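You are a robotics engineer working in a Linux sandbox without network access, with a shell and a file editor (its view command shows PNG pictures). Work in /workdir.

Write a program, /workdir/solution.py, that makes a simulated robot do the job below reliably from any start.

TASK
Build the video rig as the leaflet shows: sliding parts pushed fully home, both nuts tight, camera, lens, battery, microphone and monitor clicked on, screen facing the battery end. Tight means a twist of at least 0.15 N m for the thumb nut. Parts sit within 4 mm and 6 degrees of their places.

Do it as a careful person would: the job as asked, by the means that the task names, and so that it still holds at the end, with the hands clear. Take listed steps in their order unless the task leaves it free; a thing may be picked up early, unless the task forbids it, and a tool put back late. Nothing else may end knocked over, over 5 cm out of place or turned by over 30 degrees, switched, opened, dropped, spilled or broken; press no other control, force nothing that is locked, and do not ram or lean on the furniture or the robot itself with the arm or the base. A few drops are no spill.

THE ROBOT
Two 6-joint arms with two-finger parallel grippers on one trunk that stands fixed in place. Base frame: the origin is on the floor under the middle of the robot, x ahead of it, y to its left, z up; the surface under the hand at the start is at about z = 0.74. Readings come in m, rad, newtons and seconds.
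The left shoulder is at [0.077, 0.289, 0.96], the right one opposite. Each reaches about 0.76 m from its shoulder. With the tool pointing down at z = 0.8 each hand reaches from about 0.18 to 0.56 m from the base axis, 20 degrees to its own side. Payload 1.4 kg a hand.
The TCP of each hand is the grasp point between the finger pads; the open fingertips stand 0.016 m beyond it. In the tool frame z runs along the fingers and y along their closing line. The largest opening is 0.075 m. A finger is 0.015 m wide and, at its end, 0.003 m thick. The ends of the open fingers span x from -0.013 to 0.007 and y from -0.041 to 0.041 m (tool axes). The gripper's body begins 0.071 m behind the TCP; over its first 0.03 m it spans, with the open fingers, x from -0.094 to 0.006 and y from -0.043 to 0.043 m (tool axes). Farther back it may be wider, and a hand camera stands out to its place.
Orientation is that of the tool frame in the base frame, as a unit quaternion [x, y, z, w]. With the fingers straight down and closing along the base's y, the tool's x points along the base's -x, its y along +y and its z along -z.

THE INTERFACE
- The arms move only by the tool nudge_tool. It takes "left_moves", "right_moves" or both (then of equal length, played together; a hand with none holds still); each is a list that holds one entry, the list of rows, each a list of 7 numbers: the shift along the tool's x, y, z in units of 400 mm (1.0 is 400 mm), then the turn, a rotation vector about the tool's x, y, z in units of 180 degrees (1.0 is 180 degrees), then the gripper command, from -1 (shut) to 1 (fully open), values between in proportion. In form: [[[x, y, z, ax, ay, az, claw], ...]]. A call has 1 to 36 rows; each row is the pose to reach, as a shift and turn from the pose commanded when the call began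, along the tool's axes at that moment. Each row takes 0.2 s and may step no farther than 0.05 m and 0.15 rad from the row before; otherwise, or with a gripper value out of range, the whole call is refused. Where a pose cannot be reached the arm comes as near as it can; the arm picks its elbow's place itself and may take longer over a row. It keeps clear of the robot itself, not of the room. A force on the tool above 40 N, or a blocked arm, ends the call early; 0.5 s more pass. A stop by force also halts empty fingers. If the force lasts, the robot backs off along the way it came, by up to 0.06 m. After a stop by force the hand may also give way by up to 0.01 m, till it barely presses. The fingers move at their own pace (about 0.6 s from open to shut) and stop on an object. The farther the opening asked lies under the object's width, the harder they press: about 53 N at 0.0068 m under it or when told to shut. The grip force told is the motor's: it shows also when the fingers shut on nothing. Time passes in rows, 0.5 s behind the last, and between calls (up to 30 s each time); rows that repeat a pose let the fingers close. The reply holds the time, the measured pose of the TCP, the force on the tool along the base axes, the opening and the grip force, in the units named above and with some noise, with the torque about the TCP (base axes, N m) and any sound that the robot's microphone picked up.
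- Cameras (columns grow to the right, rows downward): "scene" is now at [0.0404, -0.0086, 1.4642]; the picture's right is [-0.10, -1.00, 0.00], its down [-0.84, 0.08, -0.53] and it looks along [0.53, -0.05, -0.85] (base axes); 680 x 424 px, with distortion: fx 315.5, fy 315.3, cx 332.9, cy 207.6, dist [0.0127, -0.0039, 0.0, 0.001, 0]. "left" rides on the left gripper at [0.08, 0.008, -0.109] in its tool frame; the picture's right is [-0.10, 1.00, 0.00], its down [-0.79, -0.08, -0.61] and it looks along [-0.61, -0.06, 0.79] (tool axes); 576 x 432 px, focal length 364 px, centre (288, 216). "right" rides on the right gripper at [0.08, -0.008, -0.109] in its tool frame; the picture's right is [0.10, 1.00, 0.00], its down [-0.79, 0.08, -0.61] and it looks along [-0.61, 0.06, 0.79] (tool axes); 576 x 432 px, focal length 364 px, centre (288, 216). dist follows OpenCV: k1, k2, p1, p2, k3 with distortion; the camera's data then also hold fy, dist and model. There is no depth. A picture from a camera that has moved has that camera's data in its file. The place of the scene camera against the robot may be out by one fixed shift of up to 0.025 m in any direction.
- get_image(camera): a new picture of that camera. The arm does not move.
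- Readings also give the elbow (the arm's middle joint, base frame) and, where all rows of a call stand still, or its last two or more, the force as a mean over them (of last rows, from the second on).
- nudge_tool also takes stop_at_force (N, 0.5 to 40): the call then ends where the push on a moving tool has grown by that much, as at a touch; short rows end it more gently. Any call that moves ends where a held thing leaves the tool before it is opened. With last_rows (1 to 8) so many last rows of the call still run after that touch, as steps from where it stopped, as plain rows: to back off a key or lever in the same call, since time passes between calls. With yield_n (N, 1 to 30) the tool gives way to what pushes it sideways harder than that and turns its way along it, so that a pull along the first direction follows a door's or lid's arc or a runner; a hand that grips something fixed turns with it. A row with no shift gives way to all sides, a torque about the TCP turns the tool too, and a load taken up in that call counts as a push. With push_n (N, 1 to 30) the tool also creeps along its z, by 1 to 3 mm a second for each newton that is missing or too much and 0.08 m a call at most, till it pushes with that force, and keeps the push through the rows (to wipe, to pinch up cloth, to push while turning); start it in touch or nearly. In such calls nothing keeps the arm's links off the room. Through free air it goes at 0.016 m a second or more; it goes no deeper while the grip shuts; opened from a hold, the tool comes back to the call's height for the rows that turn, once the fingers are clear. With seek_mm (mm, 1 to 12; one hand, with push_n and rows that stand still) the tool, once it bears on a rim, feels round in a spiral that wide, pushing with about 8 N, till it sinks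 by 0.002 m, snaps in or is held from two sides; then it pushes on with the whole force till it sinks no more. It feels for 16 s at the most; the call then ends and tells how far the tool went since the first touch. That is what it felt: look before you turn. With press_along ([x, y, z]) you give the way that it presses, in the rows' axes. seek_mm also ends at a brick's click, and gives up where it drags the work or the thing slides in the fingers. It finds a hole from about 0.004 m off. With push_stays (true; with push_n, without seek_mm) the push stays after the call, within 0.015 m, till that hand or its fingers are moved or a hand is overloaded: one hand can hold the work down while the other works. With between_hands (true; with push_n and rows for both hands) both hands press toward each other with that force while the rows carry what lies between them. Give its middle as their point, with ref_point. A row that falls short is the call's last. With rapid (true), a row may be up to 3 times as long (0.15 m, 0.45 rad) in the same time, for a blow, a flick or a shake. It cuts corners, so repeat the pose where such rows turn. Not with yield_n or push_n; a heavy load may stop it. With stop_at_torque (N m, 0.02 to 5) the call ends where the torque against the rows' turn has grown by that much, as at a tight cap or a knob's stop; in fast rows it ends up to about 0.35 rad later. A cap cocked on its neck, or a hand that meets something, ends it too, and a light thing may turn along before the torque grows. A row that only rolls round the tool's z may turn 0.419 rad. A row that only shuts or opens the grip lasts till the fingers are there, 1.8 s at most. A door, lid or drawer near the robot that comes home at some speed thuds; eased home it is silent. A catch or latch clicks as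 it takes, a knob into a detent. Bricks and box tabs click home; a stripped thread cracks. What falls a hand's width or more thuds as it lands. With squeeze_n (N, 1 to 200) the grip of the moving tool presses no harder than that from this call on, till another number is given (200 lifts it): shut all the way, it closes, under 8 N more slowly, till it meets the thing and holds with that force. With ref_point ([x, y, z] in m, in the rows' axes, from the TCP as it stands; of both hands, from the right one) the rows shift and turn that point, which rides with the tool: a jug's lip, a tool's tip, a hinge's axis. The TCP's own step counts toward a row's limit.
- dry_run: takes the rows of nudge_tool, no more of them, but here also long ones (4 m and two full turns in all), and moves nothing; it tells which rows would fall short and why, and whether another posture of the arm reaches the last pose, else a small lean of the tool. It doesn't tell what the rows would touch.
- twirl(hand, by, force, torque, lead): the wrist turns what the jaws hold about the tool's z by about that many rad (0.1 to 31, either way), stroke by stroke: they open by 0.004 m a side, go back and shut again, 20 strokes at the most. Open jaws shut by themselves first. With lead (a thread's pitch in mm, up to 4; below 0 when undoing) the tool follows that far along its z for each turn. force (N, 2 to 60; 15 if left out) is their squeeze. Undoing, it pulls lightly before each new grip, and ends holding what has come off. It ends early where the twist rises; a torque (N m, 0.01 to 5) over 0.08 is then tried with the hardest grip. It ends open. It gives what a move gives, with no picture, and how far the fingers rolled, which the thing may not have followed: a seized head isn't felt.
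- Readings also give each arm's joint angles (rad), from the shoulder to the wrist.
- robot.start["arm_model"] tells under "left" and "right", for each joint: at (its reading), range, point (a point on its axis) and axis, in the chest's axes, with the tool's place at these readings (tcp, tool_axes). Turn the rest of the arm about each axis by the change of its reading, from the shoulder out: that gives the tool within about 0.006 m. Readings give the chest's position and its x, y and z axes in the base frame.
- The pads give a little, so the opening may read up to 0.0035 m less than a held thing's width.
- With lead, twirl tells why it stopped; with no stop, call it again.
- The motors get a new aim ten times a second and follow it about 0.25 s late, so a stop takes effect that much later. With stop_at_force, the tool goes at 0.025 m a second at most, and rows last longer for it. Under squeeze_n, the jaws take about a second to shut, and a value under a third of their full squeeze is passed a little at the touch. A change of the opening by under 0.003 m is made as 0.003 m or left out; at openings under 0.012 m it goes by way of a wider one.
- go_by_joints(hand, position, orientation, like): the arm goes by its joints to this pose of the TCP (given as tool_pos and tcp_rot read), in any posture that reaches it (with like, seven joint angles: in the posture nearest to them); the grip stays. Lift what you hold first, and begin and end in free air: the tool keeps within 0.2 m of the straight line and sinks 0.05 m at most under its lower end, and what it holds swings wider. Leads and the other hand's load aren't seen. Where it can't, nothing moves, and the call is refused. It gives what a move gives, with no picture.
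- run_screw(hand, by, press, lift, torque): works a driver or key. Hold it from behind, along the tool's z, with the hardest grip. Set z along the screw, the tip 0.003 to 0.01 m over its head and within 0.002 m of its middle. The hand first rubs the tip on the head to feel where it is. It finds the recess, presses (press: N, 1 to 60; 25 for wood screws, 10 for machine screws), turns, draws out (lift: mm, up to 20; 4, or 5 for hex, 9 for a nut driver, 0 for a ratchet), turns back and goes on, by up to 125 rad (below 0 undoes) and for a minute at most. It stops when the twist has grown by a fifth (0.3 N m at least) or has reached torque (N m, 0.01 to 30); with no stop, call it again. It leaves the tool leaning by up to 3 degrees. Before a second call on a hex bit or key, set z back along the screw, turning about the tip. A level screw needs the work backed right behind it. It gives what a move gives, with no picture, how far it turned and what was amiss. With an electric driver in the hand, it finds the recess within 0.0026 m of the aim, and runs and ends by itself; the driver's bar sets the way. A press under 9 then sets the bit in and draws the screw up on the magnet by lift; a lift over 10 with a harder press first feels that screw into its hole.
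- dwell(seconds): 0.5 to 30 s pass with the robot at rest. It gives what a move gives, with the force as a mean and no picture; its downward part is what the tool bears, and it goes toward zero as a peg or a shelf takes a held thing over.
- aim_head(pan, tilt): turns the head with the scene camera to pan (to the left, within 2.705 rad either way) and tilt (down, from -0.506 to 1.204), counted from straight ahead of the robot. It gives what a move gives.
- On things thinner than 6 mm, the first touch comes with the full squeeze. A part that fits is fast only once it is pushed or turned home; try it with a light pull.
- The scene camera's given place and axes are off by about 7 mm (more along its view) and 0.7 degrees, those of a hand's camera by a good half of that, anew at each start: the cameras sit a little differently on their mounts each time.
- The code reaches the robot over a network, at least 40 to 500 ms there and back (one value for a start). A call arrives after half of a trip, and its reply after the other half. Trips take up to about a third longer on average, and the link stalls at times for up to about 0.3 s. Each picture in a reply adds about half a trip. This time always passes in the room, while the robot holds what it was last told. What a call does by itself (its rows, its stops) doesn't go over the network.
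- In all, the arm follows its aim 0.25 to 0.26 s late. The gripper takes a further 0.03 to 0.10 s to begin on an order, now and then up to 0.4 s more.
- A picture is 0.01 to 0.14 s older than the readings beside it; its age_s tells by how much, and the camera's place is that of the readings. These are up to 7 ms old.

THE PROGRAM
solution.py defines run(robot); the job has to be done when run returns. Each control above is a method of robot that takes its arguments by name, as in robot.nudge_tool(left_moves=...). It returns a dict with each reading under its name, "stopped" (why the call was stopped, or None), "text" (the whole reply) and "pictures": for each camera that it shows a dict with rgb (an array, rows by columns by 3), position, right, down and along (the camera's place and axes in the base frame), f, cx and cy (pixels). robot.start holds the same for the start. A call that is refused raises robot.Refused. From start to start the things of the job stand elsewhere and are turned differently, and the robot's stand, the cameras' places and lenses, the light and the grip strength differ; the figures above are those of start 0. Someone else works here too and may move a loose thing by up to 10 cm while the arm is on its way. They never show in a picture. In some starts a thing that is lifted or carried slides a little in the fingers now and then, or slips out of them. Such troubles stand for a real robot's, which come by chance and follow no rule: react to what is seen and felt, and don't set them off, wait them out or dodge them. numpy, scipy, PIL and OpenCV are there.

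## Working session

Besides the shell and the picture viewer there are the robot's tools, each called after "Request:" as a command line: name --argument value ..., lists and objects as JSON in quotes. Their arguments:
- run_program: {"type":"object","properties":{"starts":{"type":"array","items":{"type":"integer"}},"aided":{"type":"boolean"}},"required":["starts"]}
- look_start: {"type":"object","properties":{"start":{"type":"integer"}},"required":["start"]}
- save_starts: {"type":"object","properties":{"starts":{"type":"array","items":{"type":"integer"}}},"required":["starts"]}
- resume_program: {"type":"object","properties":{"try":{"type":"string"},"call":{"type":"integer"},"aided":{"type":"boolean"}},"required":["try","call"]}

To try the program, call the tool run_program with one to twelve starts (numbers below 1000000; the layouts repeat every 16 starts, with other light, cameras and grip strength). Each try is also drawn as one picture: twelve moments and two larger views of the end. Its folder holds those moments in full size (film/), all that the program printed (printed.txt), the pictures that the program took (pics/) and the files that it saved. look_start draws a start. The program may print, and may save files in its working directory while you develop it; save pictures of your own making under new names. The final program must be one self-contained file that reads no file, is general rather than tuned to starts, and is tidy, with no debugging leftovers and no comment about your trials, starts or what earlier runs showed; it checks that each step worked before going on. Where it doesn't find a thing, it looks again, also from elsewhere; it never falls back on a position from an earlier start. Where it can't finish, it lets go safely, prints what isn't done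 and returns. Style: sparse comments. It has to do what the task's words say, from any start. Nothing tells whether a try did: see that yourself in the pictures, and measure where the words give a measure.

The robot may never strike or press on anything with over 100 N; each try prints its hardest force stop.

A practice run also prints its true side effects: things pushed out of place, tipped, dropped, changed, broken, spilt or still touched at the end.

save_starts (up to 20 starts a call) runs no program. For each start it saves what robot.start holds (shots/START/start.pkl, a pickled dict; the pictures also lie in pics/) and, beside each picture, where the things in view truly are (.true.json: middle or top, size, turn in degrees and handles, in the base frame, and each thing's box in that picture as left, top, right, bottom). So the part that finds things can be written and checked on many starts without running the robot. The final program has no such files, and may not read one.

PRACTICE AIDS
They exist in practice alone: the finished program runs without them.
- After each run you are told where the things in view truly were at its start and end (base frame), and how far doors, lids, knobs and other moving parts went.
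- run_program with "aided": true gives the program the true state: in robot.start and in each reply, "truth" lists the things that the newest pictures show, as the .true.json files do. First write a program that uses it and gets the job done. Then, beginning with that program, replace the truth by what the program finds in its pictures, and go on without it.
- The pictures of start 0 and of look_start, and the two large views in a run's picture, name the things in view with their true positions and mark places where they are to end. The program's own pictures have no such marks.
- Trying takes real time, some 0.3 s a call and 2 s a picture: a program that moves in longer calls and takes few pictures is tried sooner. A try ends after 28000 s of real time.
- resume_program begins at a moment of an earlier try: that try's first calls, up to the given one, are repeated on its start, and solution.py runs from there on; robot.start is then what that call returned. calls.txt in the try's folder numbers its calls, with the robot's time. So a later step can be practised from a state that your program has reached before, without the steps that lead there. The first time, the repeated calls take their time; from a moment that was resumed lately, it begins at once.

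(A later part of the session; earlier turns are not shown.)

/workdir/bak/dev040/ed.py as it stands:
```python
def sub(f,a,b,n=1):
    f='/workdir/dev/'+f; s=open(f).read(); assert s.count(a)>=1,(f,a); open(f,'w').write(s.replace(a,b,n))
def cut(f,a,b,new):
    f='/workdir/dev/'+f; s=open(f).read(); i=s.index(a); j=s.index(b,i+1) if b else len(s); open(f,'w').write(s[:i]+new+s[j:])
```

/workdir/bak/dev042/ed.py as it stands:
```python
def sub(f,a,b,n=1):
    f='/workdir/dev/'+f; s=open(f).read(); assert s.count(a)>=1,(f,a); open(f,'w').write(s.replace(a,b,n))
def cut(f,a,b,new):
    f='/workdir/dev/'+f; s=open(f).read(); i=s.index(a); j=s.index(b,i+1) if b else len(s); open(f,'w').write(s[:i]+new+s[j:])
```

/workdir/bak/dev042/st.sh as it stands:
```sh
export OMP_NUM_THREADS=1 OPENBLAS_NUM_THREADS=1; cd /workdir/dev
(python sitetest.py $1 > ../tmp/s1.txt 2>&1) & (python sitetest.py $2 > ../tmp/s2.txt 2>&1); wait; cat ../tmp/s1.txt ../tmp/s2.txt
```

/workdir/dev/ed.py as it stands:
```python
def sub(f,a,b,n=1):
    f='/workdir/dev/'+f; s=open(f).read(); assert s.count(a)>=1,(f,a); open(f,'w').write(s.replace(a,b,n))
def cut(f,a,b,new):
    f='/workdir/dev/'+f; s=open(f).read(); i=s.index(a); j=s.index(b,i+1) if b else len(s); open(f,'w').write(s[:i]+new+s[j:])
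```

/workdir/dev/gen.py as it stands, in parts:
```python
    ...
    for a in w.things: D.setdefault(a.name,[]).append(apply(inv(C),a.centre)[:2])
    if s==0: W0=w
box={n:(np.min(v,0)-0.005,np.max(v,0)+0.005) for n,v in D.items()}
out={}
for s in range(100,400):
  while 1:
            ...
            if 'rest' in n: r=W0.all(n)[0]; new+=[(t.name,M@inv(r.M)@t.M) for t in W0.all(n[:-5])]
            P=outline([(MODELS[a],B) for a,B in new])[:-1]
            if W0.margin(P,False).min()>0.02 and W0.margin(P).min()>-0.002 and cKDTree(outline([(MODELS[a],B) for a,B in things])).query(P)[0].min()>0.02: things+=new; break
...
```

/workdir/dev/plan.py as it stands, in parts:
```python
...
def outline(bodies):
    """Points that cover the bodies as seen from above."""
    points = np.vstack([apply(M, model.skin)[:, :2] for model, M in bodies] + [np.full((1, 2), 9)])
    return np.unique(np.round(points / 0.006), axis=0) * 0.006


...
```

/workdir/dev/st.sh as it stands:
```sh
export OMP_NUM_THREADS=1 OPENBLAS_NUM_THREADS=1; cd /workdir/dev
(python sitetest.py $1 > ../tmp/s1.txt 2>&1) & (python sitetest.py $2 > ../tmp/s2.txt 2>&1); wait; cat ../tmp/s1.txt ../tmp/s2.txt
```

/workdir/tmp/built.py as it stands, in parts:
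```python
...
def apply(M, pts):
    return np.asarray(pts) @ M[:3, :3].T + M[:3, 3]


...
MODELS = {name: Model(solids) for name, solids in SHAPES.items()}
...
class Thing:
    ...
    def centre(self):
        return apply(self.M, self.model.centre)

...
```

View /workdir/tmp/m.png

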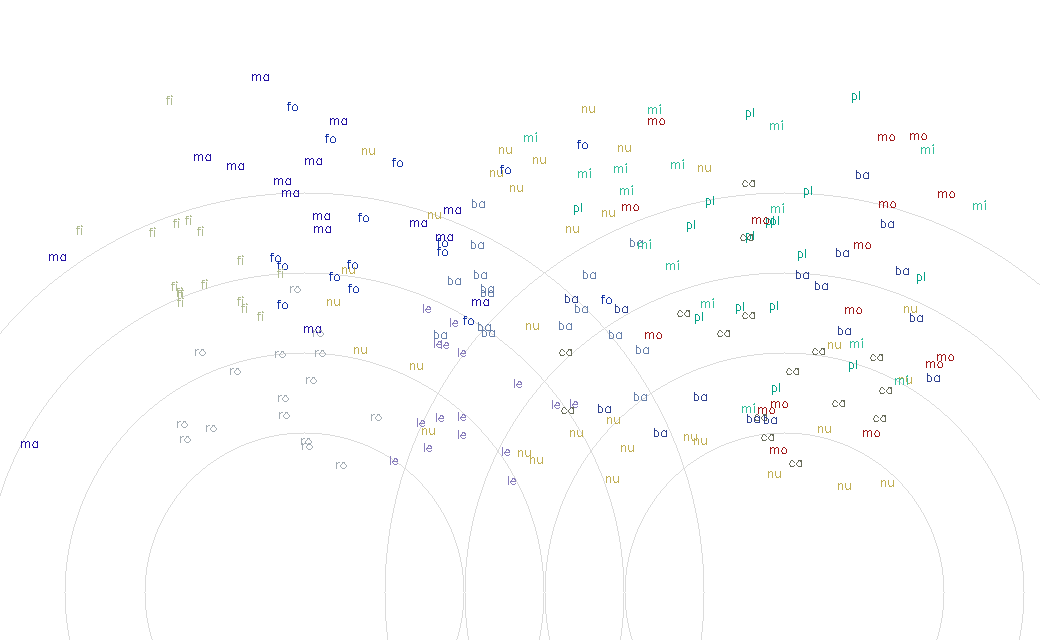

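```bash
cd /workdir/dev; export OMP_NUM_THREADS=1 OPENBLAS_NUM_THREADS=1; python - <<'EOF'
from ed import *
sub('gen.py',"    if s==0: W0=w\n","    if s==0: W0=w\n    for a in w.things: E.setdefault(a.name,[]).append((a.centre[0],np.hypot(a.centre[0]-.06,abs(a.centre[1])-.3)))\n")
sub('gen.py',"D={}","D={}; E={}")
sub('gen.py',"            P=outline(","            cs=[(a,apply(B,MODELS[a].centre)) for a,B in new]\n            if any(c[0]<np.min(E[a],0)[0] or np.hypot(c[0]-.06,abs(c[1])-.3)>np.max(E[a],0)[1] for a,c in cs): continue\n            P=outline(")
sub('gen.py',"range(100,400)","range(100,220)")
EOF
time python gen.py; timeout 500 bash st.sh "8 9 10 11 100 102 104 106 108 110 112 114" "12 13 14 15 101 103 105 107 109 111 113 115" | cut -c1-200
```

```text
(array([ 0.58109126, -0.0425    ]), array([0.755, 0.163]))
8 [[452, 90, 0], [440, 100, 30]] [inf]->[4.4] 19s >len D 
    rod:l0.0 rod:l0.0 foc:r0.2 cam:rll0.0 len:r0.0 mat:l0.0 bat:rll0.0 fil:l0.2 pla:rr0.4 nut:l0.0 nut:ll0.0 mic:rr0.3 mon:rrrl0.2 l0.6 l0.6 r3.3 l0.2 [19, 19]
9 [[409, -37, -111], [380, -100, -80]] [inf]->[3.1] 14s >len D D 
    rod:l0.0 rod:l0.0 foc:l0.2 cam:rrr0.0 len:l0.0 mat:l*l0.0 bat:rr0.0 fil:l0.2 pla:r0.0 nut:l0.4 nut:r0.6 mic:rr0.3 mon:rrr0.0 l0.7 l0.7 l3.5 l0.2 [19, 19]
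10 [[377, -79, 19], [400, -80, -50]] [inf]->[7.3] 19s D D D 
    rod:l0.0 rod:l0.0 foc:ll0.0 cam:rrr0.0 len:l0.0 mat:l0.0 bat:rrr0.0 fil:l0.1 pla:r0.0 nut:lr0.0 nut:lr0.0 mic:rr0.1 mon:rrr0.2 l0.6 r0.7 l3.4 r0.2 [19, 19]
11 [[300, -111, 76], [340, -80, -120]] [49.4]->[1.8] 43s >foc >nut D D D D D D 
    rod:l0.0 rod:l0.0 foc:l0.0 cam:r0.0 len:l0.2 mat:l*l0.0 bat:rrr0.2 fil:l0.2 pla:r0.0 nut:l0.0 nut:r[monitor]rr0.0 mic:rrr0.2 mon:rr0.0 l0.7 l0.7 r3.3 l0.2 [19, 19]
100 [[415, 219, -72], [360, 0, -110]] [7.8]->[3.5] 21s >nut >pla D D >len D D D 
    rod:l0.0 rod:l0.0 foc:ll0.0 cam:rrr0.0 len:l0.0 mat:l0.0 bat:rll0.0 fil:l0.3 pla:r0.2 nut:l0.0 nut:r0.0 mic:rrr0.3 mon:rrr0.0 l0.7 l0.7 NOfocus l0.2 [19, 19]
102 [[308, 25, 50], [340, -40, -90]] [inf]->[0.2] 34s >pla D D D D D 
    rod:l0.0 rod:l0.0 foc:ll0.0 cam:rrr0.0 len:ll0.0 mat:l0.0 bat:rll0.2 fil:l0.1 pla:r0.0 nut:l0.0 nut:r0.3 mic:rrr0.2 mon:rrr0.0 l0.6 l0.7 l3.4 l0.2 [19, 19]
104 [[357, 146, 73], [380, 160, 60]] [22.4]->[6.4] 13s >bat D 
    rod:l0.0 rod:l0.0 foc:ll0.0 cam:rll0.0 len:rr0.0 mat:ll0.0 bat:ll0.0 fil:l0.3 pla:l0.4 nut:l0.0 nut:rl0.0 mic:rll0.1 mon:rrl0.0 l0.7 l0.7 r3.3 l0.2 [19, 19]
106 [[349, 218, -7], [380, 160, 60]] [inf]->[3.7] 16s >cam D D D 
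    rod:l0.0 rod:l0.0 foc:l0.7 cam:ll0.0 len:lr0.0 mat:l0.0 bat:rl0.4 fil:l0.3 pla:r0.4 nut:l0.0 nut:l0.0 mic:rr0.3 mon:rrl0.0 l0.7 l0.7 r3.3 l0.2 [19, 19]
108 [[300, -61, -25], [300, -80, -100]] [inf]->[0.1] 26s >len >nut D D D 
    rod:l0.0 rod:l0.0 foc:l0.0 cam:rrr0.0 len:l0.0 mat:l0.0 bat:rrr0.2 fil:l0.1 pla:rr0.0 nut:l0.0 nut:l0.0 mic:rrr0.3 mon:rrr0.0 l0.6 l0.7 NOfocus l0.2 [19, 19]
110 [[377, 90, 7], [380, -60, -90]] [inf]->[1.8] 45s >pla >bat D D D D D 
    rod:l0.0 rod:l0.0 foc:ll0.0 cam:rrr0.0 len:l0.6 mat:l0.2 bat:r0.2 fil:l0.1 pla:r0.0 nut:r0.0 nut:r0.0 mic:rrr0.2 mon:rrr0.0 l0.7 l0.7 l3.5 l0.2 [19, 19]
112 [[378, -150, 163], [360, -100, -60]] [inf]->[7.5] 23s >len D D D D D 
    rod:l0.0 rod:l0.0 foc:ll0.0 cam:rrr0.0 len:l0.0 mat:l*l0.0 bat:rrr0.0 fil:l0.2 pla:r0.0 nut:l0.0 nut:lr0.0 mic:rrr0.1 mon:rrr0.0 l0.6 r0.6 NOfocus l0.2 [19, 19]
114 [[499, 120, 111], [440, -20, 30]] [inf]->[6.7] 16s >pla >mon D D D D 
    rod:l0.0 rod:l0.0 foc:ll0.0 cam:rrr0.0 len:rr0.0 mat:l0.2 bat:rr0.4 fil:l0.3 pla:rr0.2 nut:r0.0 nut:rr0.4 mic:rrr0.1 mon:ll0.4 r0.6 r0.7 r3.3 r0.2 [19, 10]
12 [[492, -105, -45], [420, -120, -40]] [inf]->[2.] 16s >len D D 
    rod:l0.0 rod:l0.0 foc:l0.0 cam:rrr0.0 len:l0.0 mat:l0.0 bat:rrr0.0 fil:l0.4 pla:r0.0 nut:r0.0 nut:r0.0 mic:rrr0.1 mon:rrr0.2 r0.7 r0.6 NOfocus r0.2 [19, 19]
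13 [[430, 81, 23], [400, 40, 50]] [8.8]->[5.7] 18s >nut D D 
    rod:l0.0 rod:l0.0 foc:ll0.2 cam:rrr0.0 len:rr0.0 mat:lr0.0 bat:rrr0.4 fil:l0.3 pla:r0.2 nut:l0.0 nut:ll0.0 mic:rrr0.1 mon:rll0.2 r0.7 r0.7 r3.3 r0.2 [19, 19]
14 [[387, 85, -89], [356, 15, -96]] [3.7]->[0.7] 25s >foc >bat >len D D 
    rod:l0.0 rod:l3.0 foc:l0.0 cam:rrr0.0 len:l0.0 mat:l0.4 bat:ll0.0 fil:l0.1 pla:r0.8 nut:rl0.0 nut:rl0.0 mic:rrr0.3 mon:rrr0.2 l0.7 l0.7 NOfocus l0.2 [19, 19]
15 [[445, 122, 162], [360, 0, -120]] [inf]->[0.6] 30s >len D D D D 
    rod:l0.0 rod:l0.0 foc:l0.2 cam:rrrr0.0 len:l0.0 mat:l0.5 bat:rrl0.0 fil:l0.2 pla:r0.2 nut:l0.0 nut:r0.1 mic:rr0.3 mon:rrr0.0 l0.7 l0.7 NOfocus l0.2 [19, 19]
101 [[365, -8, -71], [365, -8, -71]] [2.]->[2.] 7s >len 
    rod:l0.0 rod:l0.0 foc:l0.0 cam:rrr0.0 len:l0.0 mat:ll0.0 bat:rr0.0 fil:l0.2 pla:r0.0 nut:r0.1 nut:l0.2 mic:rrr0.2 mon:rrrr0.2 l0.6 l0.7 NOfocus l0.2 [19, 19]
103 [[511, 152, 49], [420, -60, -60]] [inf]->[3.6] 25s >len >cam >mon D D D D D D 
    rod:l0.0 rod:l0.0 foc:ll0.0 cam:rr0.0 len:l0.0 mat:ll0.0 bat:rrr0.0 fil:l0.2 pla:r0.2 nut:r0.0 nut:r0.0 mic:rrr0.1 mon:lr0.2 l0.6 l0.7 l3.5 l0.2 [19, 19]
105 [[472, -67, 38], [420, -40, 40]] [inf]->[8.8] 20s >mat D D 
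    rod:l0.0 rod:l0.6 foc:ll0.2 cam:rrr0.0 len:rr0.0 mat:rr0.0 bat:rrr0.2 fil:l0.4 pla:rr0.0 nut:rr0.0 nut:rr0.0 mic:rrr0.1 mon:rrrl0.4 r0.6 r0.6 r3.3 r0.2 [19, 19]
107 [[415, 10, -31], [420, -60, -50]] [inf]->[2.3] 20s >len >nut >cam D D 
    rod:l0.0 rod:l0.0 foc:l0.0 cam:rr0.0 len:l0.0 mat:l0.0 bat:rr0.0 fil:l0.1 pla:r0.4 nut:r0.0 nut:r0.0 mic:rrr0.1 mon:rrr0.2 l0.6 l0.7 l3.4 l0.2 [19, 19]
109 [[352, 68, 135], [320, -40, -120]] [52.5]->[2.4] 23s >cam D D D D 
    rod:l0.0 rod:l0.0 foc:ll0.0 cam:rr0.0 len:l0.0 mat:ll0.0 bat:rll0.0 fil:l0.2 pla:rr0.0 nut:l0.0 nut:l0.0 mic:rrr0.2 mon:rrrr0.0 l0.7 l0.7 NOfocus l0.2 [19, 19]
111 [[336, 153, -37], [280, 20, -120]] [inf]->[0.7] 23s >mon >len D D D D 
    rod:l0.0 rod:l0.0 foc:l0.2 cam:rrr0.0 len:l0.0 mat:ll0.0 bat:ll0.0 fil:l0.1 pla:r0.0 nut:r0.0 nut:r0.0 mic:rr0.2 mon:lr0.0 l0.7 l0.7 NOfocus l0.2 [19, 19]
113 [[347, -17, -157], [340, -40, -110]] [inf]->[0.3] 17s >foc >nut D D 
    rod:l0.0 rod:l0.0 foc:l0.0 cam:rll0.0 len:ll0.0 mat:ll0.0 bat:rrr0.2 fil:l0.1 pla:rr0.0 nut:l0.0 nut:l0.0 mic:rr0.2 mon:rrr0.0 l0.7 l0.7 r3.3 l0.2 [19, 19]
115 [[465, 41, -123], [400, 20, -60]] [inf]->[2.1] 14s >len >nut D D D 
    rod:l0.0 rod:l0.0 foc:ll0.0 cam:rrr0.0 len:l0.0 mat:l0.0 bat:rrr0.0 fil:l0.1 pla:r0.0 nut:l0.0 nut:l0.0 mic:rr0.2 mon:rrr0.2 l0.6 l0.7 l3.4 l0.2 [19, 19]
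real	0m17.498s
user	0m17.407s
sys	0m0.036s
```

```bash
cd /workdir/dev; export OMP_NUM_THREADS=1 OPENBLAS_NUM_THREADS=1; cp -r /workdir/dev /workdir/bak/dev044; python make.py debug; cat stub.py | head -20; (timeout 400 python stub.py 3 1 0.0 2>&1 | tail -5) & (timeout 400 python stub.py 9 2 0.02 2>&1 | tail -5); wait
```

```text
unused ['__getattr__', 'run']
twice {'AGREES'}
undefined set()
2914 lines; over 120: 15
# stub.py LAYOUT SEED FAULTRATE [module]: runs the job on a physics-free robot, only to find exceptions
import sys,pickle,inspect,traceback,time,importlib; sys.path.insert(0,'/workdir/dev')
import numpy as np
np.set_printoptions(precision=1,suppress=True,linewidth=170)
from job import *
import kin,plantest
s,seed,rate=int(sys.argv[1]),int(sys.argv[2]),float(sys.argv[3]); R=np.random.default_rng(seed)
kin.LOG.append(open(f'/workdir/tmp/stub{s}.txt','w'))
w=plantest.truth_world(s,Builder); Builder.mark=lambda s,t:'DONE '+t
class Stub:
    class Refused(Exception): pass
    def __init__(s,start): s.start=start; s.rep=dict(start); s.n=0; s.aim={a.side:a.aim for a in w.arms}; s.hide={}
    def reply(s,a,q,text='',stopped=None):
        s.n+=1; r=s.rep=dict(s.rep,text=text,stopped=stopped,clock=s.n)
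        if np.isfinite(q).all(): r[a.side+'_joint angles']=np.insert(q,2,0).tolist(); r[a.side+'_tool_pos']=fk(a.side,q)[:3,3]
        return r
    def go_by_joints(s,hand,position,orientation):
        s.aim[hand]=pose(Rot.from_quat(orientation).as_matrix(),position); a=w.arms[hand=='right']; return s.reply(a,a.read)
    def nudge_tool(s,left_moves=None,right_moves=None,squeeze_n=None,stop_at_torque=None):
        a=w.arms[left_moves is None]; rows=np.array((left_moves or right_moves)[0]); assert np.isfinite(rows).all() and 1<=len(rows)<=36
STOPPED there is no way to take the lens
9 calls 483 done 4 unsure [] 53
STOPPED the nut is not fast
3 calls 3223 done 9 unsure [] 57
```

```bash
cd /workdir/dev; cat arm.py skills.py
```

```text
import contextlib
import re
from space import *

STIFFNESS = np.array([80., 80, 80, 12, 10, 10])
FRICTION = np.array([4, 12, 8, 8, 7, 7]) / 1000
SHAKE = np.array([12, 22, -20, 20, 18, 18]) / 1000
FULL, FLEX = 0.075, 0.0003
Q_LOW = np.maximum(Q_MIN, [-9, -9, FORE_BEND + 0.08, -9, -9, -9])
# An arm differs from its readings by six joint offsets, three shares of the droop and a shift as a whole.
USUAL_ERRORS = np.array([0, -8, 0, 0, 0, 0, 1, 0, 0, 0, 0, 0]) / 1000
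ERROR_SPREAD = np.array([6, 9, 7, 50, 35, 40, 0.6, 0.8, 1, 15, 10, 8]) / 1000


class Trouble(Exception):
    pass


class Hopeless(Trouble):
    """A trouble that another try would not mend."""


class Missing(Trouble):
    """A thing is not where it was thought to be, and has to be looked for."""

    def __init__(self, thing):
        super().__init__(f'the {thing.name} is not where it was')
        thing.astray = True


def picture_pose(picture):
    axes = np.array([picture[k] for k in ('right', 'down', 'along')]).T
    return pose(Rot.from_matrix(axes).as_matrix(), picture['position'])


def droop(q):
    """Rough gravity moments at the shoulder, elbow and wrist."""
    wrist = 1.6 * np.sin(q[..., 1] + q[..., 2] + q[..., 3])
    elbow = wrist + 4.8 * np.sin(q[..., 1] + q[..., 2] - FORE_BEND)
    return np.stack([elbow + 7.6 * np.sin(q[..., 1]), elbow, wrist], -1)


class Arm:
    """One arm. Poses and joint angles are the true ones, as far as the calibration knows them."""

    def __init__(self, robot, side):
        self.robot, self.side = robot, side
        self.errors = USUAL_ERRORS
        self.bias, self.opening, self.load, self.held, self.blocks = np.zeros(6), FULL, None, None, {}
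        self.parked, self.busy, self.popped, self.sound = False, False, False, None
        self.note(robot.start)
        self.lose_step()
        picture = robot.start['pictures'][side]
        self.mount = inv(self.aim) @ picture_pose(picture)
        J = self.sensitivity(self.read, self.aim[:3, 3])[:3] / [[0.002], [0.005], [0.002]]
        # Whatever the joints' errors, the fingertips read within some millimetres of their true place.
        self.tip_firmness = J.T @ J

    def note(self, reply):
        s, self.reply = self.side, reply
        q = np.delete(reply[s + '_joint angles'], 2)
        J = jacobian(s, q)[:3]
        self.read = q + J.T @ np.linalg.solve(J @ J.T + 0.02 * np.eye(3), reply[s + '_tool_pos'] - fk(s, q)[:3, 3])
        self.width, self.force = reply[s + '_gripper_width'], np.array(reply[s + '_wrist_force'])
        for sound in re.findall('snap|pop', ' '.join(re.findall('heard.*', reply['text']))):
            self.popped |= sound == 'pop' and not self.clicked
            self.sound = sound

    @property
    def clicked(self):
        return self.sound == 'snap'

    def error_at(self, q):
        e = np.broadcast_to(self.errors[:6], q.shape).copy()
        e[..., 1:4] += self.errors[6:9] * droop(q)
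        return e

    def sensitivity(self, read, point):
        """How a point of the tool shifts and turns with the errors."""
        J = jacobian(self.side, read + self.error_at(read), point - self.errors[9:])
        return np.hstack([J, J[:, 1:4] * droop(read), np.eye(6)[:, :3]])

    def at(self, q):
        return shift(*self.errors[9:]) @ fk(self.side, q)

    @property
    def q(self):
        return self.read + self.error_at(self.read)

    @property
    def tool(self):
        return self.at(self.q)

    M = tool

    @property
    def twist(self):
        """The torque about the tool's z, by how far the last joint lags."""
        return -SIDE[self.side] * STIFFNESS[5] * (ik_all(self.side, self.aim) - self.read)[5]

    def balls(self, q, opening=None):
        opening = opening or (self.width if self.held else max(self.width, self.opening))
        return np.vstack([placed(self.at(q), hand_shape(self.side, round(1000 * opening))),
                          placed(shift(*self.errors[9:]), link_balls(self.side, q))])

    def solve(self, M):
        """True joint angles for tool poses, and how much slack they leave."""
        q = ik_all(self.side, shift(*-self.errors[9:]) @ np.asarray(M))
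        return q, np.minimum(slack(q - self.error_at(q)), slack(q) + 0.05)

    def eased(self, M):
        """The tool pose, tilted outward as far as it takes to reach it."""
        across = unit(np.cross(M[:3, 3] - root(self.side), Z))
        poses = [pose(rexp(across * tilt) @ M[:3, :3], M[:3, 3]) for tilt in np.arange(0, 0.45, 0.04)]
        return poses[np.argmax(np.minimum(self.solve(poses)[1], 0.02))]

    def send(self, poses, **options):
        rows = []
        for M in poses:
            twist = twist_between(self.aim, M)
            rows.append([*(twist[:3] / 0.4).tolist(), *(twist[3:] / PI).tolist(), float(2 * self.opening / FULL - 1)])
        self.note(self.robot.nudge_tool(**{self.side + '_moves': [rows]}, **options))
        start, self.aim, text = self.aim, poses[-1], self.reply['text']
        [dbg('TEXT', l.split('arm can:')[-1].replace('(1 is at the shoulder)', '')[:110], len(rows)) for l in self.reply['text'].split('\n') if l and not l.startswith(('left_', 'right_', 'chest', 'head', 'clock', 'stop', 'hardest')) and 'joints allow' not in l]
        if self.reply['stopped']:
            self.lose_step()
            raise Trouble(f'the {self.side} arm {self.reply["stopped"]}')
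        met = re.search(r'row (\d+): the arm would meet ([^;]*); short by ([\d.]+) m', text)
        short = re.search(r'as far as the arm can:([^(]*)', text)
        if met:
            # The call has ended within that row.
            before, M = [start, *poses][int(met[1]) - 1:][:2]
            self.aim = between(M, before, min(float(met[3]) / (gap(before, M)[0] + 1e-9), 1))
            self.last = ik_all(self.side, self.aim)
            self.last, self.in_step = self.last + self.error_at(self.last) - self.bias, False
            if gap(self.aim, poses[-1])[0] > 0.015:
                raise Trouble(f'the {self.side} arm would meet {met[2]}')
        elif short and str(len(rows)) in re.findall(r'\d+', short[1]):
            self.lose_step()
            if gap(self.aim, poses[-1])[0] > 0.015:
                raise Trouble(f'the {self.side} arm fell short')
        elif short:
            self.in_step = False

    def lose_step(self):
        self.aim, self.goal, self.last, self.in_step = fk(self.side, self.read), self.tool, self.q, False

    def get_in_step(self):
        """Makes the robot's commanded pose known again. Needs free air."""
        if not self.in_step:
            aim = self.command(self.q)
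            with contextlib.suppress(self.robot.Refused):
                self.note(self.robot.go_by_joints(hand=self.side, position=aim[:3, 3].tolist(),
                                                  orientation=Rot.from_matrix(aim[:3, :3]).as_quat().tolist()))
                self.aim, self.in_step = aim, True
                if self.reply['stopped']:
                    self.lose_step()

    def yield_to(self, q, force, point):
        """Joint offsets with which the soft arm exerts this force, and maybe torque, at this point of the tool."""
        return jacobian(self.side, q, apply(fk(self.side, q), point))[:len(force)].T @ force / STIFFNESS

    def command(self, q):
        """The pose to ask of the robot for these joint angles, with the load's weight made up for."""
        aim = q - self.error_at(q) + self.bias
        if self.load:
            weight, centre = self.load
            aim = aim + self.yield_to(q, weight * Z, centre)
        return fk(self.side, np.clip(aim, Q_LOW + 0.004, Q_MAX - 0.004))

    def play(self, qs, **options):
        """Commands these joint angles, a row each."""
        poses, self.last = [self.aim], qs[-1]
        for q in qs:
            poses += line(poses[-1], self.command(q), 0.048, 0.145)
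        poses = poses[1:]
        while poses:
            n = next((i for i, M in enumerate(poses) if i == 36 or gap(self.aim, M)[1] > 2.7), len(poses))
            self.send(poses[:n], **options)
            poses = poses[n:] and line(self.aim, poses[n], 0.049, 0.148) + poses[n + 1:]

    def shaken(self, q):
        """Rows that shake the joints' friction out around q."""
        return [q + SHAKE * (-0.72) ** i for i in range(7)] + [q]

    def follow(self, poses, shake=False, **options):
        q, room = self.solve([self.goal, *poses])
        if room[1:].min() < -0.02:
            raise Trouble(f'the {self.side} arm cannot reach')
        q[0] = np.where(np.isnan(q[0]), q[1], q[0])
        self.goal = poses[-1]
        ahead = q[1:] + FRICTION * np.tanh(np.diff(q, axis=0) / 0.002)
        self.play([*ahead, *(self.shaken(q[-1]) if shake else [])], **options)

    def slide(self, M, step=0.015, shake=False):
        self.follow(line(self.goal, M, step, 4 * step + 0.02), shake)

    def correct(self, within, point=np.zeros(3), tries=3):
        """Corrects the aim until the point of the tool reads within so much of its goal."""
        q = self.solve(self.goal)[0]
        for _ in range(tries):
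            if np.linalg.norm(apply(self.tool, point) - apply(self.goal, point)) < within:
                break
            self.bias = np.clip(self.bias + 0.6 * (q - self.q), -0.04, 0.04)
            self.play(self.shaken(q))

    def settle(self, M, within=0.0015, point=np.zeros(3)):
        poses = [self.goal, *line(self.goal, M, 0.015, 0.08)]
        self.follow(poses[1:-1] + line(poses[-2], M, 0.005), True)
        self.correct(within, point)

    def lean(self, M, force, point, rows=4, wiggle=0.0, stir=()):
        """Aims at M and adds a force at a point of the tool. It may shake the joints, and stir through other poses."""
        q, room = self.solve(M)
        if room < -0.05:
            raise Trouble(f'the {self.side} arm cannot reach')
        end = q + self.yield_to(q, force, point)
        qs = [*np.linspace(self.last, end, rows + 1)[1:], *(end + np.nan_to_num(self.solve(S)[0] - q) for S in stir)]
        self.goal = M
        self.play([p + wiggle * SHAKE * (-1) ** i for i, p in enumerate(qs + [end])] + [end] if wiggle else qs)

    def grip(self, opening, **options):
        self.opening = float(np.clip(opening, 0, FULL))
        self.send([self.aim], **options)

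    def picture(self):
        return self.robot.get_image(camera=self.side)['pictures'][self.side]

    def view(self):
        return HandView(self, self.picture(), self.read, self.width)


class HandView(View):
    """A view whose pose follows the arm's calibration."""

    def __init__(self, arm, picture, read, width):
        key = round(width / 0.002)
        if key not in arm.blocks:
            arm.blocks[key] = hand_depth(picture, arm.side, key * 0.002, arm.mount)
        super().__init__(picture, arm.blocks[key])
        self.arm, self.read, self.errors = arm, read, None
        self.up = self.pose[2, :3]

    @property
    def pose(self):
        if self.errors is not self.arm.errors:
            self.errors = self.arm.errors
            self.known = self.arm.at(self.read + self.arm.error_at(self.read)) @ self.arm.mount
            self.up = self.known[2, :3]
        return self.known
from plan import *

WEIGHT = dict(rod=1.7, focus=1.7, camera=5.7, lens=2.3, matte=2.2, battery=2.0, filter=0.7, plate=2.5, nut=0.3, mic=1.6,
              monitor=2.0)


def spiral(width):
    r = width * np.sqrt(np.linspace(0, 1, int(width / 0.0003)))
    return np.column_stack([r * np.cos(2400 * r), r * np.sin(2400 * r), 0 * r])


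class Handler(Planner):
    """Picks things up and puts them down."""

    def away(self, arm, T, way, load=None):
        """A tool pose moved along the way until the hand and its load are clear of everything."""
        bodies, best, most = self.bodies(arm.held), shift(*0.03 * way) @ T, -np.inf
        for distance in (0.035, 0.045, 0.06, 0.075, 0.09, 0.11):
            M = shift(*distance * way) @ T
            M = arm.eased(M) if load is None else M
            q, room = arm.solve(M)
            if room < 0:
                break
            free = min(self.clearance(arm, q, bodies, opening, load) for opening in (None, 0.004))
            if free > 0.011:
                return M
            if free + 0.03 * distance > most:
                best, most = M, free + 0.03 * distance
        return best

    def inspect(self, arm, thing):
        """Where a lying thing is as this hand sees it."""
        match = self.match(arm.view(), thing, 0.005, 0.08)
        if match.quality < 0.45:
            match = max(match, self.match(match.view, thing, 0.012, 0.2), key=lambda m: m.quality)
        dbg('  see', thing.name, f'{match.quality:.2f} {match.shown:.2f}', twist_between(thing.M, match.place) * 1000, [round(float(preference(match.view, thing.model, match.M, turned(thing.model, match.M, R), self.bodies(thing, view=match.view))), 3) for R in TWINS.get(thing.name, [])]); match.quality < 0.5 and shot(match.view, [(thing.model, match.M)] + self.bodies(thing, view=match.view))
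        if match.score * match.colours < 0.32 or match.quality < 0.24 or match.shown < 0.2:
            raise Missing(thing)
        R = self.best_twin(thing, [match], 0.048 if thing.name == 'battery' else 0.02)
        if R is not None:
            self.lay(thing, turned(thing.model, match.place, R))
            raise Trouble(f'the {thing.name} lies the other way round')
        if gap(match.place, thing.M)[0] > 0.008:
            self.lay(thing, match.place)
        thing.carrier.add(match)
        adjust(self.arms, self.spots)
        for other in self.things:
            if other.loose and other is not thing and not other.trusted and self.gone(other, [match.view]):
                raise Missing(other)
        return match.place

    def check_hold(self, arm, view):
        """Measures how the held thing sits in the fingers. Only a clearly different and better fit counts as a slip."""
        thing, A, others = arm.held, adjoint(inv(arm.seat)), self.bodies(arm.held, view=view)
        leeways = ((1, 12), (3, 30), (7, 30)) if thing.name == 'nut' else ((1, 12), (3, 70), (7, 250))
        tight, *loose = (Match(view, thing.model, inv(arm.mount) @ arm.seat,
                               A @ np.diag(np.array([slide, 0.6, slide, 8, turn, 8]) / 1000) ** 2 @ A.T, others)
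                         for slide, turn in leeways)
        best = max(loose, key=lambda m: m.score * m.colours)
        dbg('  hold', thing.name, *(f'{m.score:.2f}/{m.colours:.2f}' for m in (tight, *loose)), tight.n, twist_between(inv(arm.seat), inv(arm.mount @ tight.M)) * 1000); tight.score < 0.5 and shot(view, [(thing.model, tight.M)])
        thing.offset = arm.mount @ tight.M
        if best.score * best.colours > tight.score * tight.colours + 0.05:
            if np.percentile(np.abs(best.edges.offsets(tight.M)[0] - best.edges.offsets(best.M)[0]), 95) > 2.5:
                dbg('  SLIP', twist_between(inv(arm.seat), inv(arm.mount @ best.M)) * 1000); shot(view, [(thing.model, best.M)])
                thing.offset = arm.seat = arm.mount @ best.M

    def take_hold(self, arm, thing, grasp):
        """Shuts the fingers on a thing that lies, and returns its pose as this hand saw it."""
        arm.opening, arm.grasp, arm.in_step, T = grasp.opening, grasp, False, thing.M @ grasp.entry
        back = inv(T) @ self.away(arm, T, -T[:3, 2])
        self.travel(arm, T @ back, True)
        for _ in range(3):
            T = self.inspect(arm, thing) @ grasp.entry
            distance, angle = gap(arm.tool, arm.eased(T @ back))
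            arm.slide(arm.eased(T @ back), shake=distance > 0.006 or angle > 0.06)
            if distance < 0.006 and angle < 0.06:
                break
        if grasp.opening - grasp.width < 0.008:
            # With so little room, the fingertips are lined up right before the thing.
            points = apply(inv(grasp.entry), thing.model.skin)
            before = shift(z=points[np.abs(points[:, 0]) < 0.012, 2].min() - 0.021)
            arm.settle(T @ before)
            T = self.inspect(arm, thing) @ grasp.entry
            arm.settle(T @ before, 0.0006, 0.016 * Z)
            arm.slide(T @ before @ shift(z=0.014), 0.003, True)
        arm.settle(T)
        if gap(arm.tool, T)[0] > 0.008:
            raise Trouble(f'the hand does not get to the {thing.name}')
        off = (inv(T) @ arm.tool)[:3, 3]
        arm.grip(0)
        dbg('  grip', thing.name, round(arm.width * 1000, 1), grasp.width * 1000, off * 1000)
        if not -0.005 < arm.width - grasp.width < 0.003:
            if grasp.skewed and arm.width > grasp.width:
                T = self.draw_nearer(arm, thing, T)
            self.let_go(arm, grasp.opening)
            arm.slide(arm.eased(T @ back))
            raise Trouble(f'the grip on the {thing.name} failed')
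        arm.seat = inv(grasp.G @ shift(off[0], 0, off[2]))
        return T @ inv(grasp.entry)

    def draw_nearer(self, arm, thing, T):
        """Draws a thing that is wedged askew in the fingers toward the arm, and returns the new tool pose."""
        toward = root(arm.side) - thing.centre
        for way in sorted(((M - thing.M)[:3, 3] for M, _ in self.towings(thing)), key=lambda way: -way @ toward):
            if way @ toward > 0 and self.in_the_way(arm, thing, shift(*way) @ T, arm.grasp) == []:
                self.lay(thing, shift(*way) @ thing.M)
                arm.slide(shift(*way) @ T, 0.005, True)
                dbg('  drawn', way * 1000, arm.width * 1000, twist_between(arm.goal, arm.tool) * 1000)
                break
        return arm.goal

    def pick(self, arm, thing, grasp):
        T = self.take_hold(arm, thing, grasp) @ grasp.entry
        arm.held, arm.origin = thing, thing.M
        thing.ride(arm, arm.seat)
        arm.load = WEIGHT[thing.name], apply(thing.offset, thing.model.centre)
        up = self.away(arm, T, Z, skin_balls(thing.model, thing.offset))
        arm.slide(up, 0.01, True)
        J = jacobian(arm.side, arm.q, thing.centre)[2]; dbg('  weight', round(WEIGHT[thing.name] + J[1:3] @ (STIFFNESS * (arm.solve(up)[0] - arm.q))[1:3] / (J[1:3] @ J[1:3]), 1))
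        arm.glance = arm.view()
        self.check_hold(arm, arm.glance)

    def let_go(self, arm, opening):
        arm.held = arm.load = None
        with contextlib.suppress(Trouble):
            arm.lean(arm.tool, 0 * Z, 0 * Z, 3)
        arm.grip(opening, squeeze_n=200)

    def put_down(self, arm, M):
        thing = arm.held
        thing.visited.append(M)
        self.travel(arm, self.away(arm, M @ inv(thing.offset), Z, skin_balls(thing.model, thing.offset)), True)
        self.check_hold(arm, arm.view())
        T = M @ inv(thing.offset)
        arm.slide(shift(z=(arm.goal - T)[2, 3]) @ T)
        arm.slide(shift(z=0.003) @ T, 0.01, True)
        centre = apply(thing.offset, thing.model.centre)
        arm.lean(T, -(3 + WEIGHT[thing.name]) * Z, centre, 4, 0.5)
        if (thing.M - M)[2, 3] > 0.012 and thing.name == 'filter':
            arm.lean(arm.tool, -3 * Z, centre, 3, 0.5, [shift(*p) @ arm.tool for p in spiral(0.008)])
            arm.lean(T, -4 * Z, centre, 8, 0.5)
        dbg('  down', twist_between(M, thing.M) * 1000)
        if (thing.M - M)[2, 3] > 0.012:
            arm.origin = None
            raise Trouble(f'the {thing.name} does not get down')
        self.lay(thing, thing.M)
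        self.let_go(arm, arm.grasp.opening)
        arm.slide(self.away(arm, arm.tool, -T[:3, 2]), 0.01)
        self.inspect(arm, thing)

    def tow(self, arm, thing, grasp, M):
        way = (M - thing.M)[:3, 3]
        self.take_hold(arm, thing, grasp)
        try:
            arm.slide(shift(*way) @ arm.goal, 0.005, True)
        finally:
            self.lay(thing, arm.tool @ arm.seat)
            self.let_go(arm, grasp.opening)
        arm.slide(self.away(arm, arm.tool, -arm.tool[:3, 2]), 0.01)
        self.inspect(arm, thing)

    def carry_out(self, leg, finish=None):
        """Picks the leg's thing up, and puts it down or hands it to finish."""
        dbg(leg.thing.name, leg.arm.side, round(leg.cost, 1), leg.place is not None and leg.place[:3, 3] * 1000, round(np.degrees(np.arccos(-(leg.thing.M @ leg.grasp.G)[2, 2].round(6)))))
        leg.thing.failed.append((leg.arm.side, leg.grasp.G.tobytes()))
        if leg.grasp.tows:
            self.tow(leg.arm, leg.thing, leg.grasp, leg.place)
        else:
            self.pick(leg.arm, leg.thing, leg.grasp)
            finish(leg.arm) if leg.place is None else self.put_down(leg.arm, leg.place)
        leg.thing.failed.pop()

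    def set_free(self, arm):
        """After a trouble: gets the hand into free air, and puts down what it still holds."""
        thing = arm.held
        if thing:
            with contextlib.suppress(Trouble):
                arm.send([arm.aim] * 3)
            if arm.width < max(arm.grasp.width - 0.008, 0.003):
                dbg('  LOST', thing.name, thing.centre * 1000, arm.width)
                self.lay(thing, thing.M)
                arm.held, arm.load, thing.astray = None, None, True
        load = skin_balls(thing.model, thing.offset) if arm.held else None
        arm.goal = arm.tool
        with contextlib.suppress(Trouble):
            arm.slide(self.away(arm, arm.tool, Z if arm.held else unit(Z - arm.tool[:3, 2]), load), 0.01)
        if arm.held:
            self.check_hold(arm, arm.view())
            places = [(arm.origin, 0)] * (arm.origin is not None) + self.placements(thing, outline(lanes(self.site)))
            T = np.array([M for M, _ in places]) @ inv(thing.offset)
            hand = hand_shape(arm.side, round(1000 * arm.grasp.opening))
            costs = strain(arm, T) + [cost + 300 * max(-table_distance(placed(P, hand)), 0)
                                      for P, (_, cost) in zip(T, places)]
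            for k in np.argsort(costs + 0.3 * RNG.random(len(costs)))[:np.isfinite(costs).sum()]:
                if self.in_the_way(arm, thing, T[k], arm.grasp) == []:
                    return self.put_down(arm, places[k][0])
            raise Trouble(f'there is no place for the {thing.name}')
```

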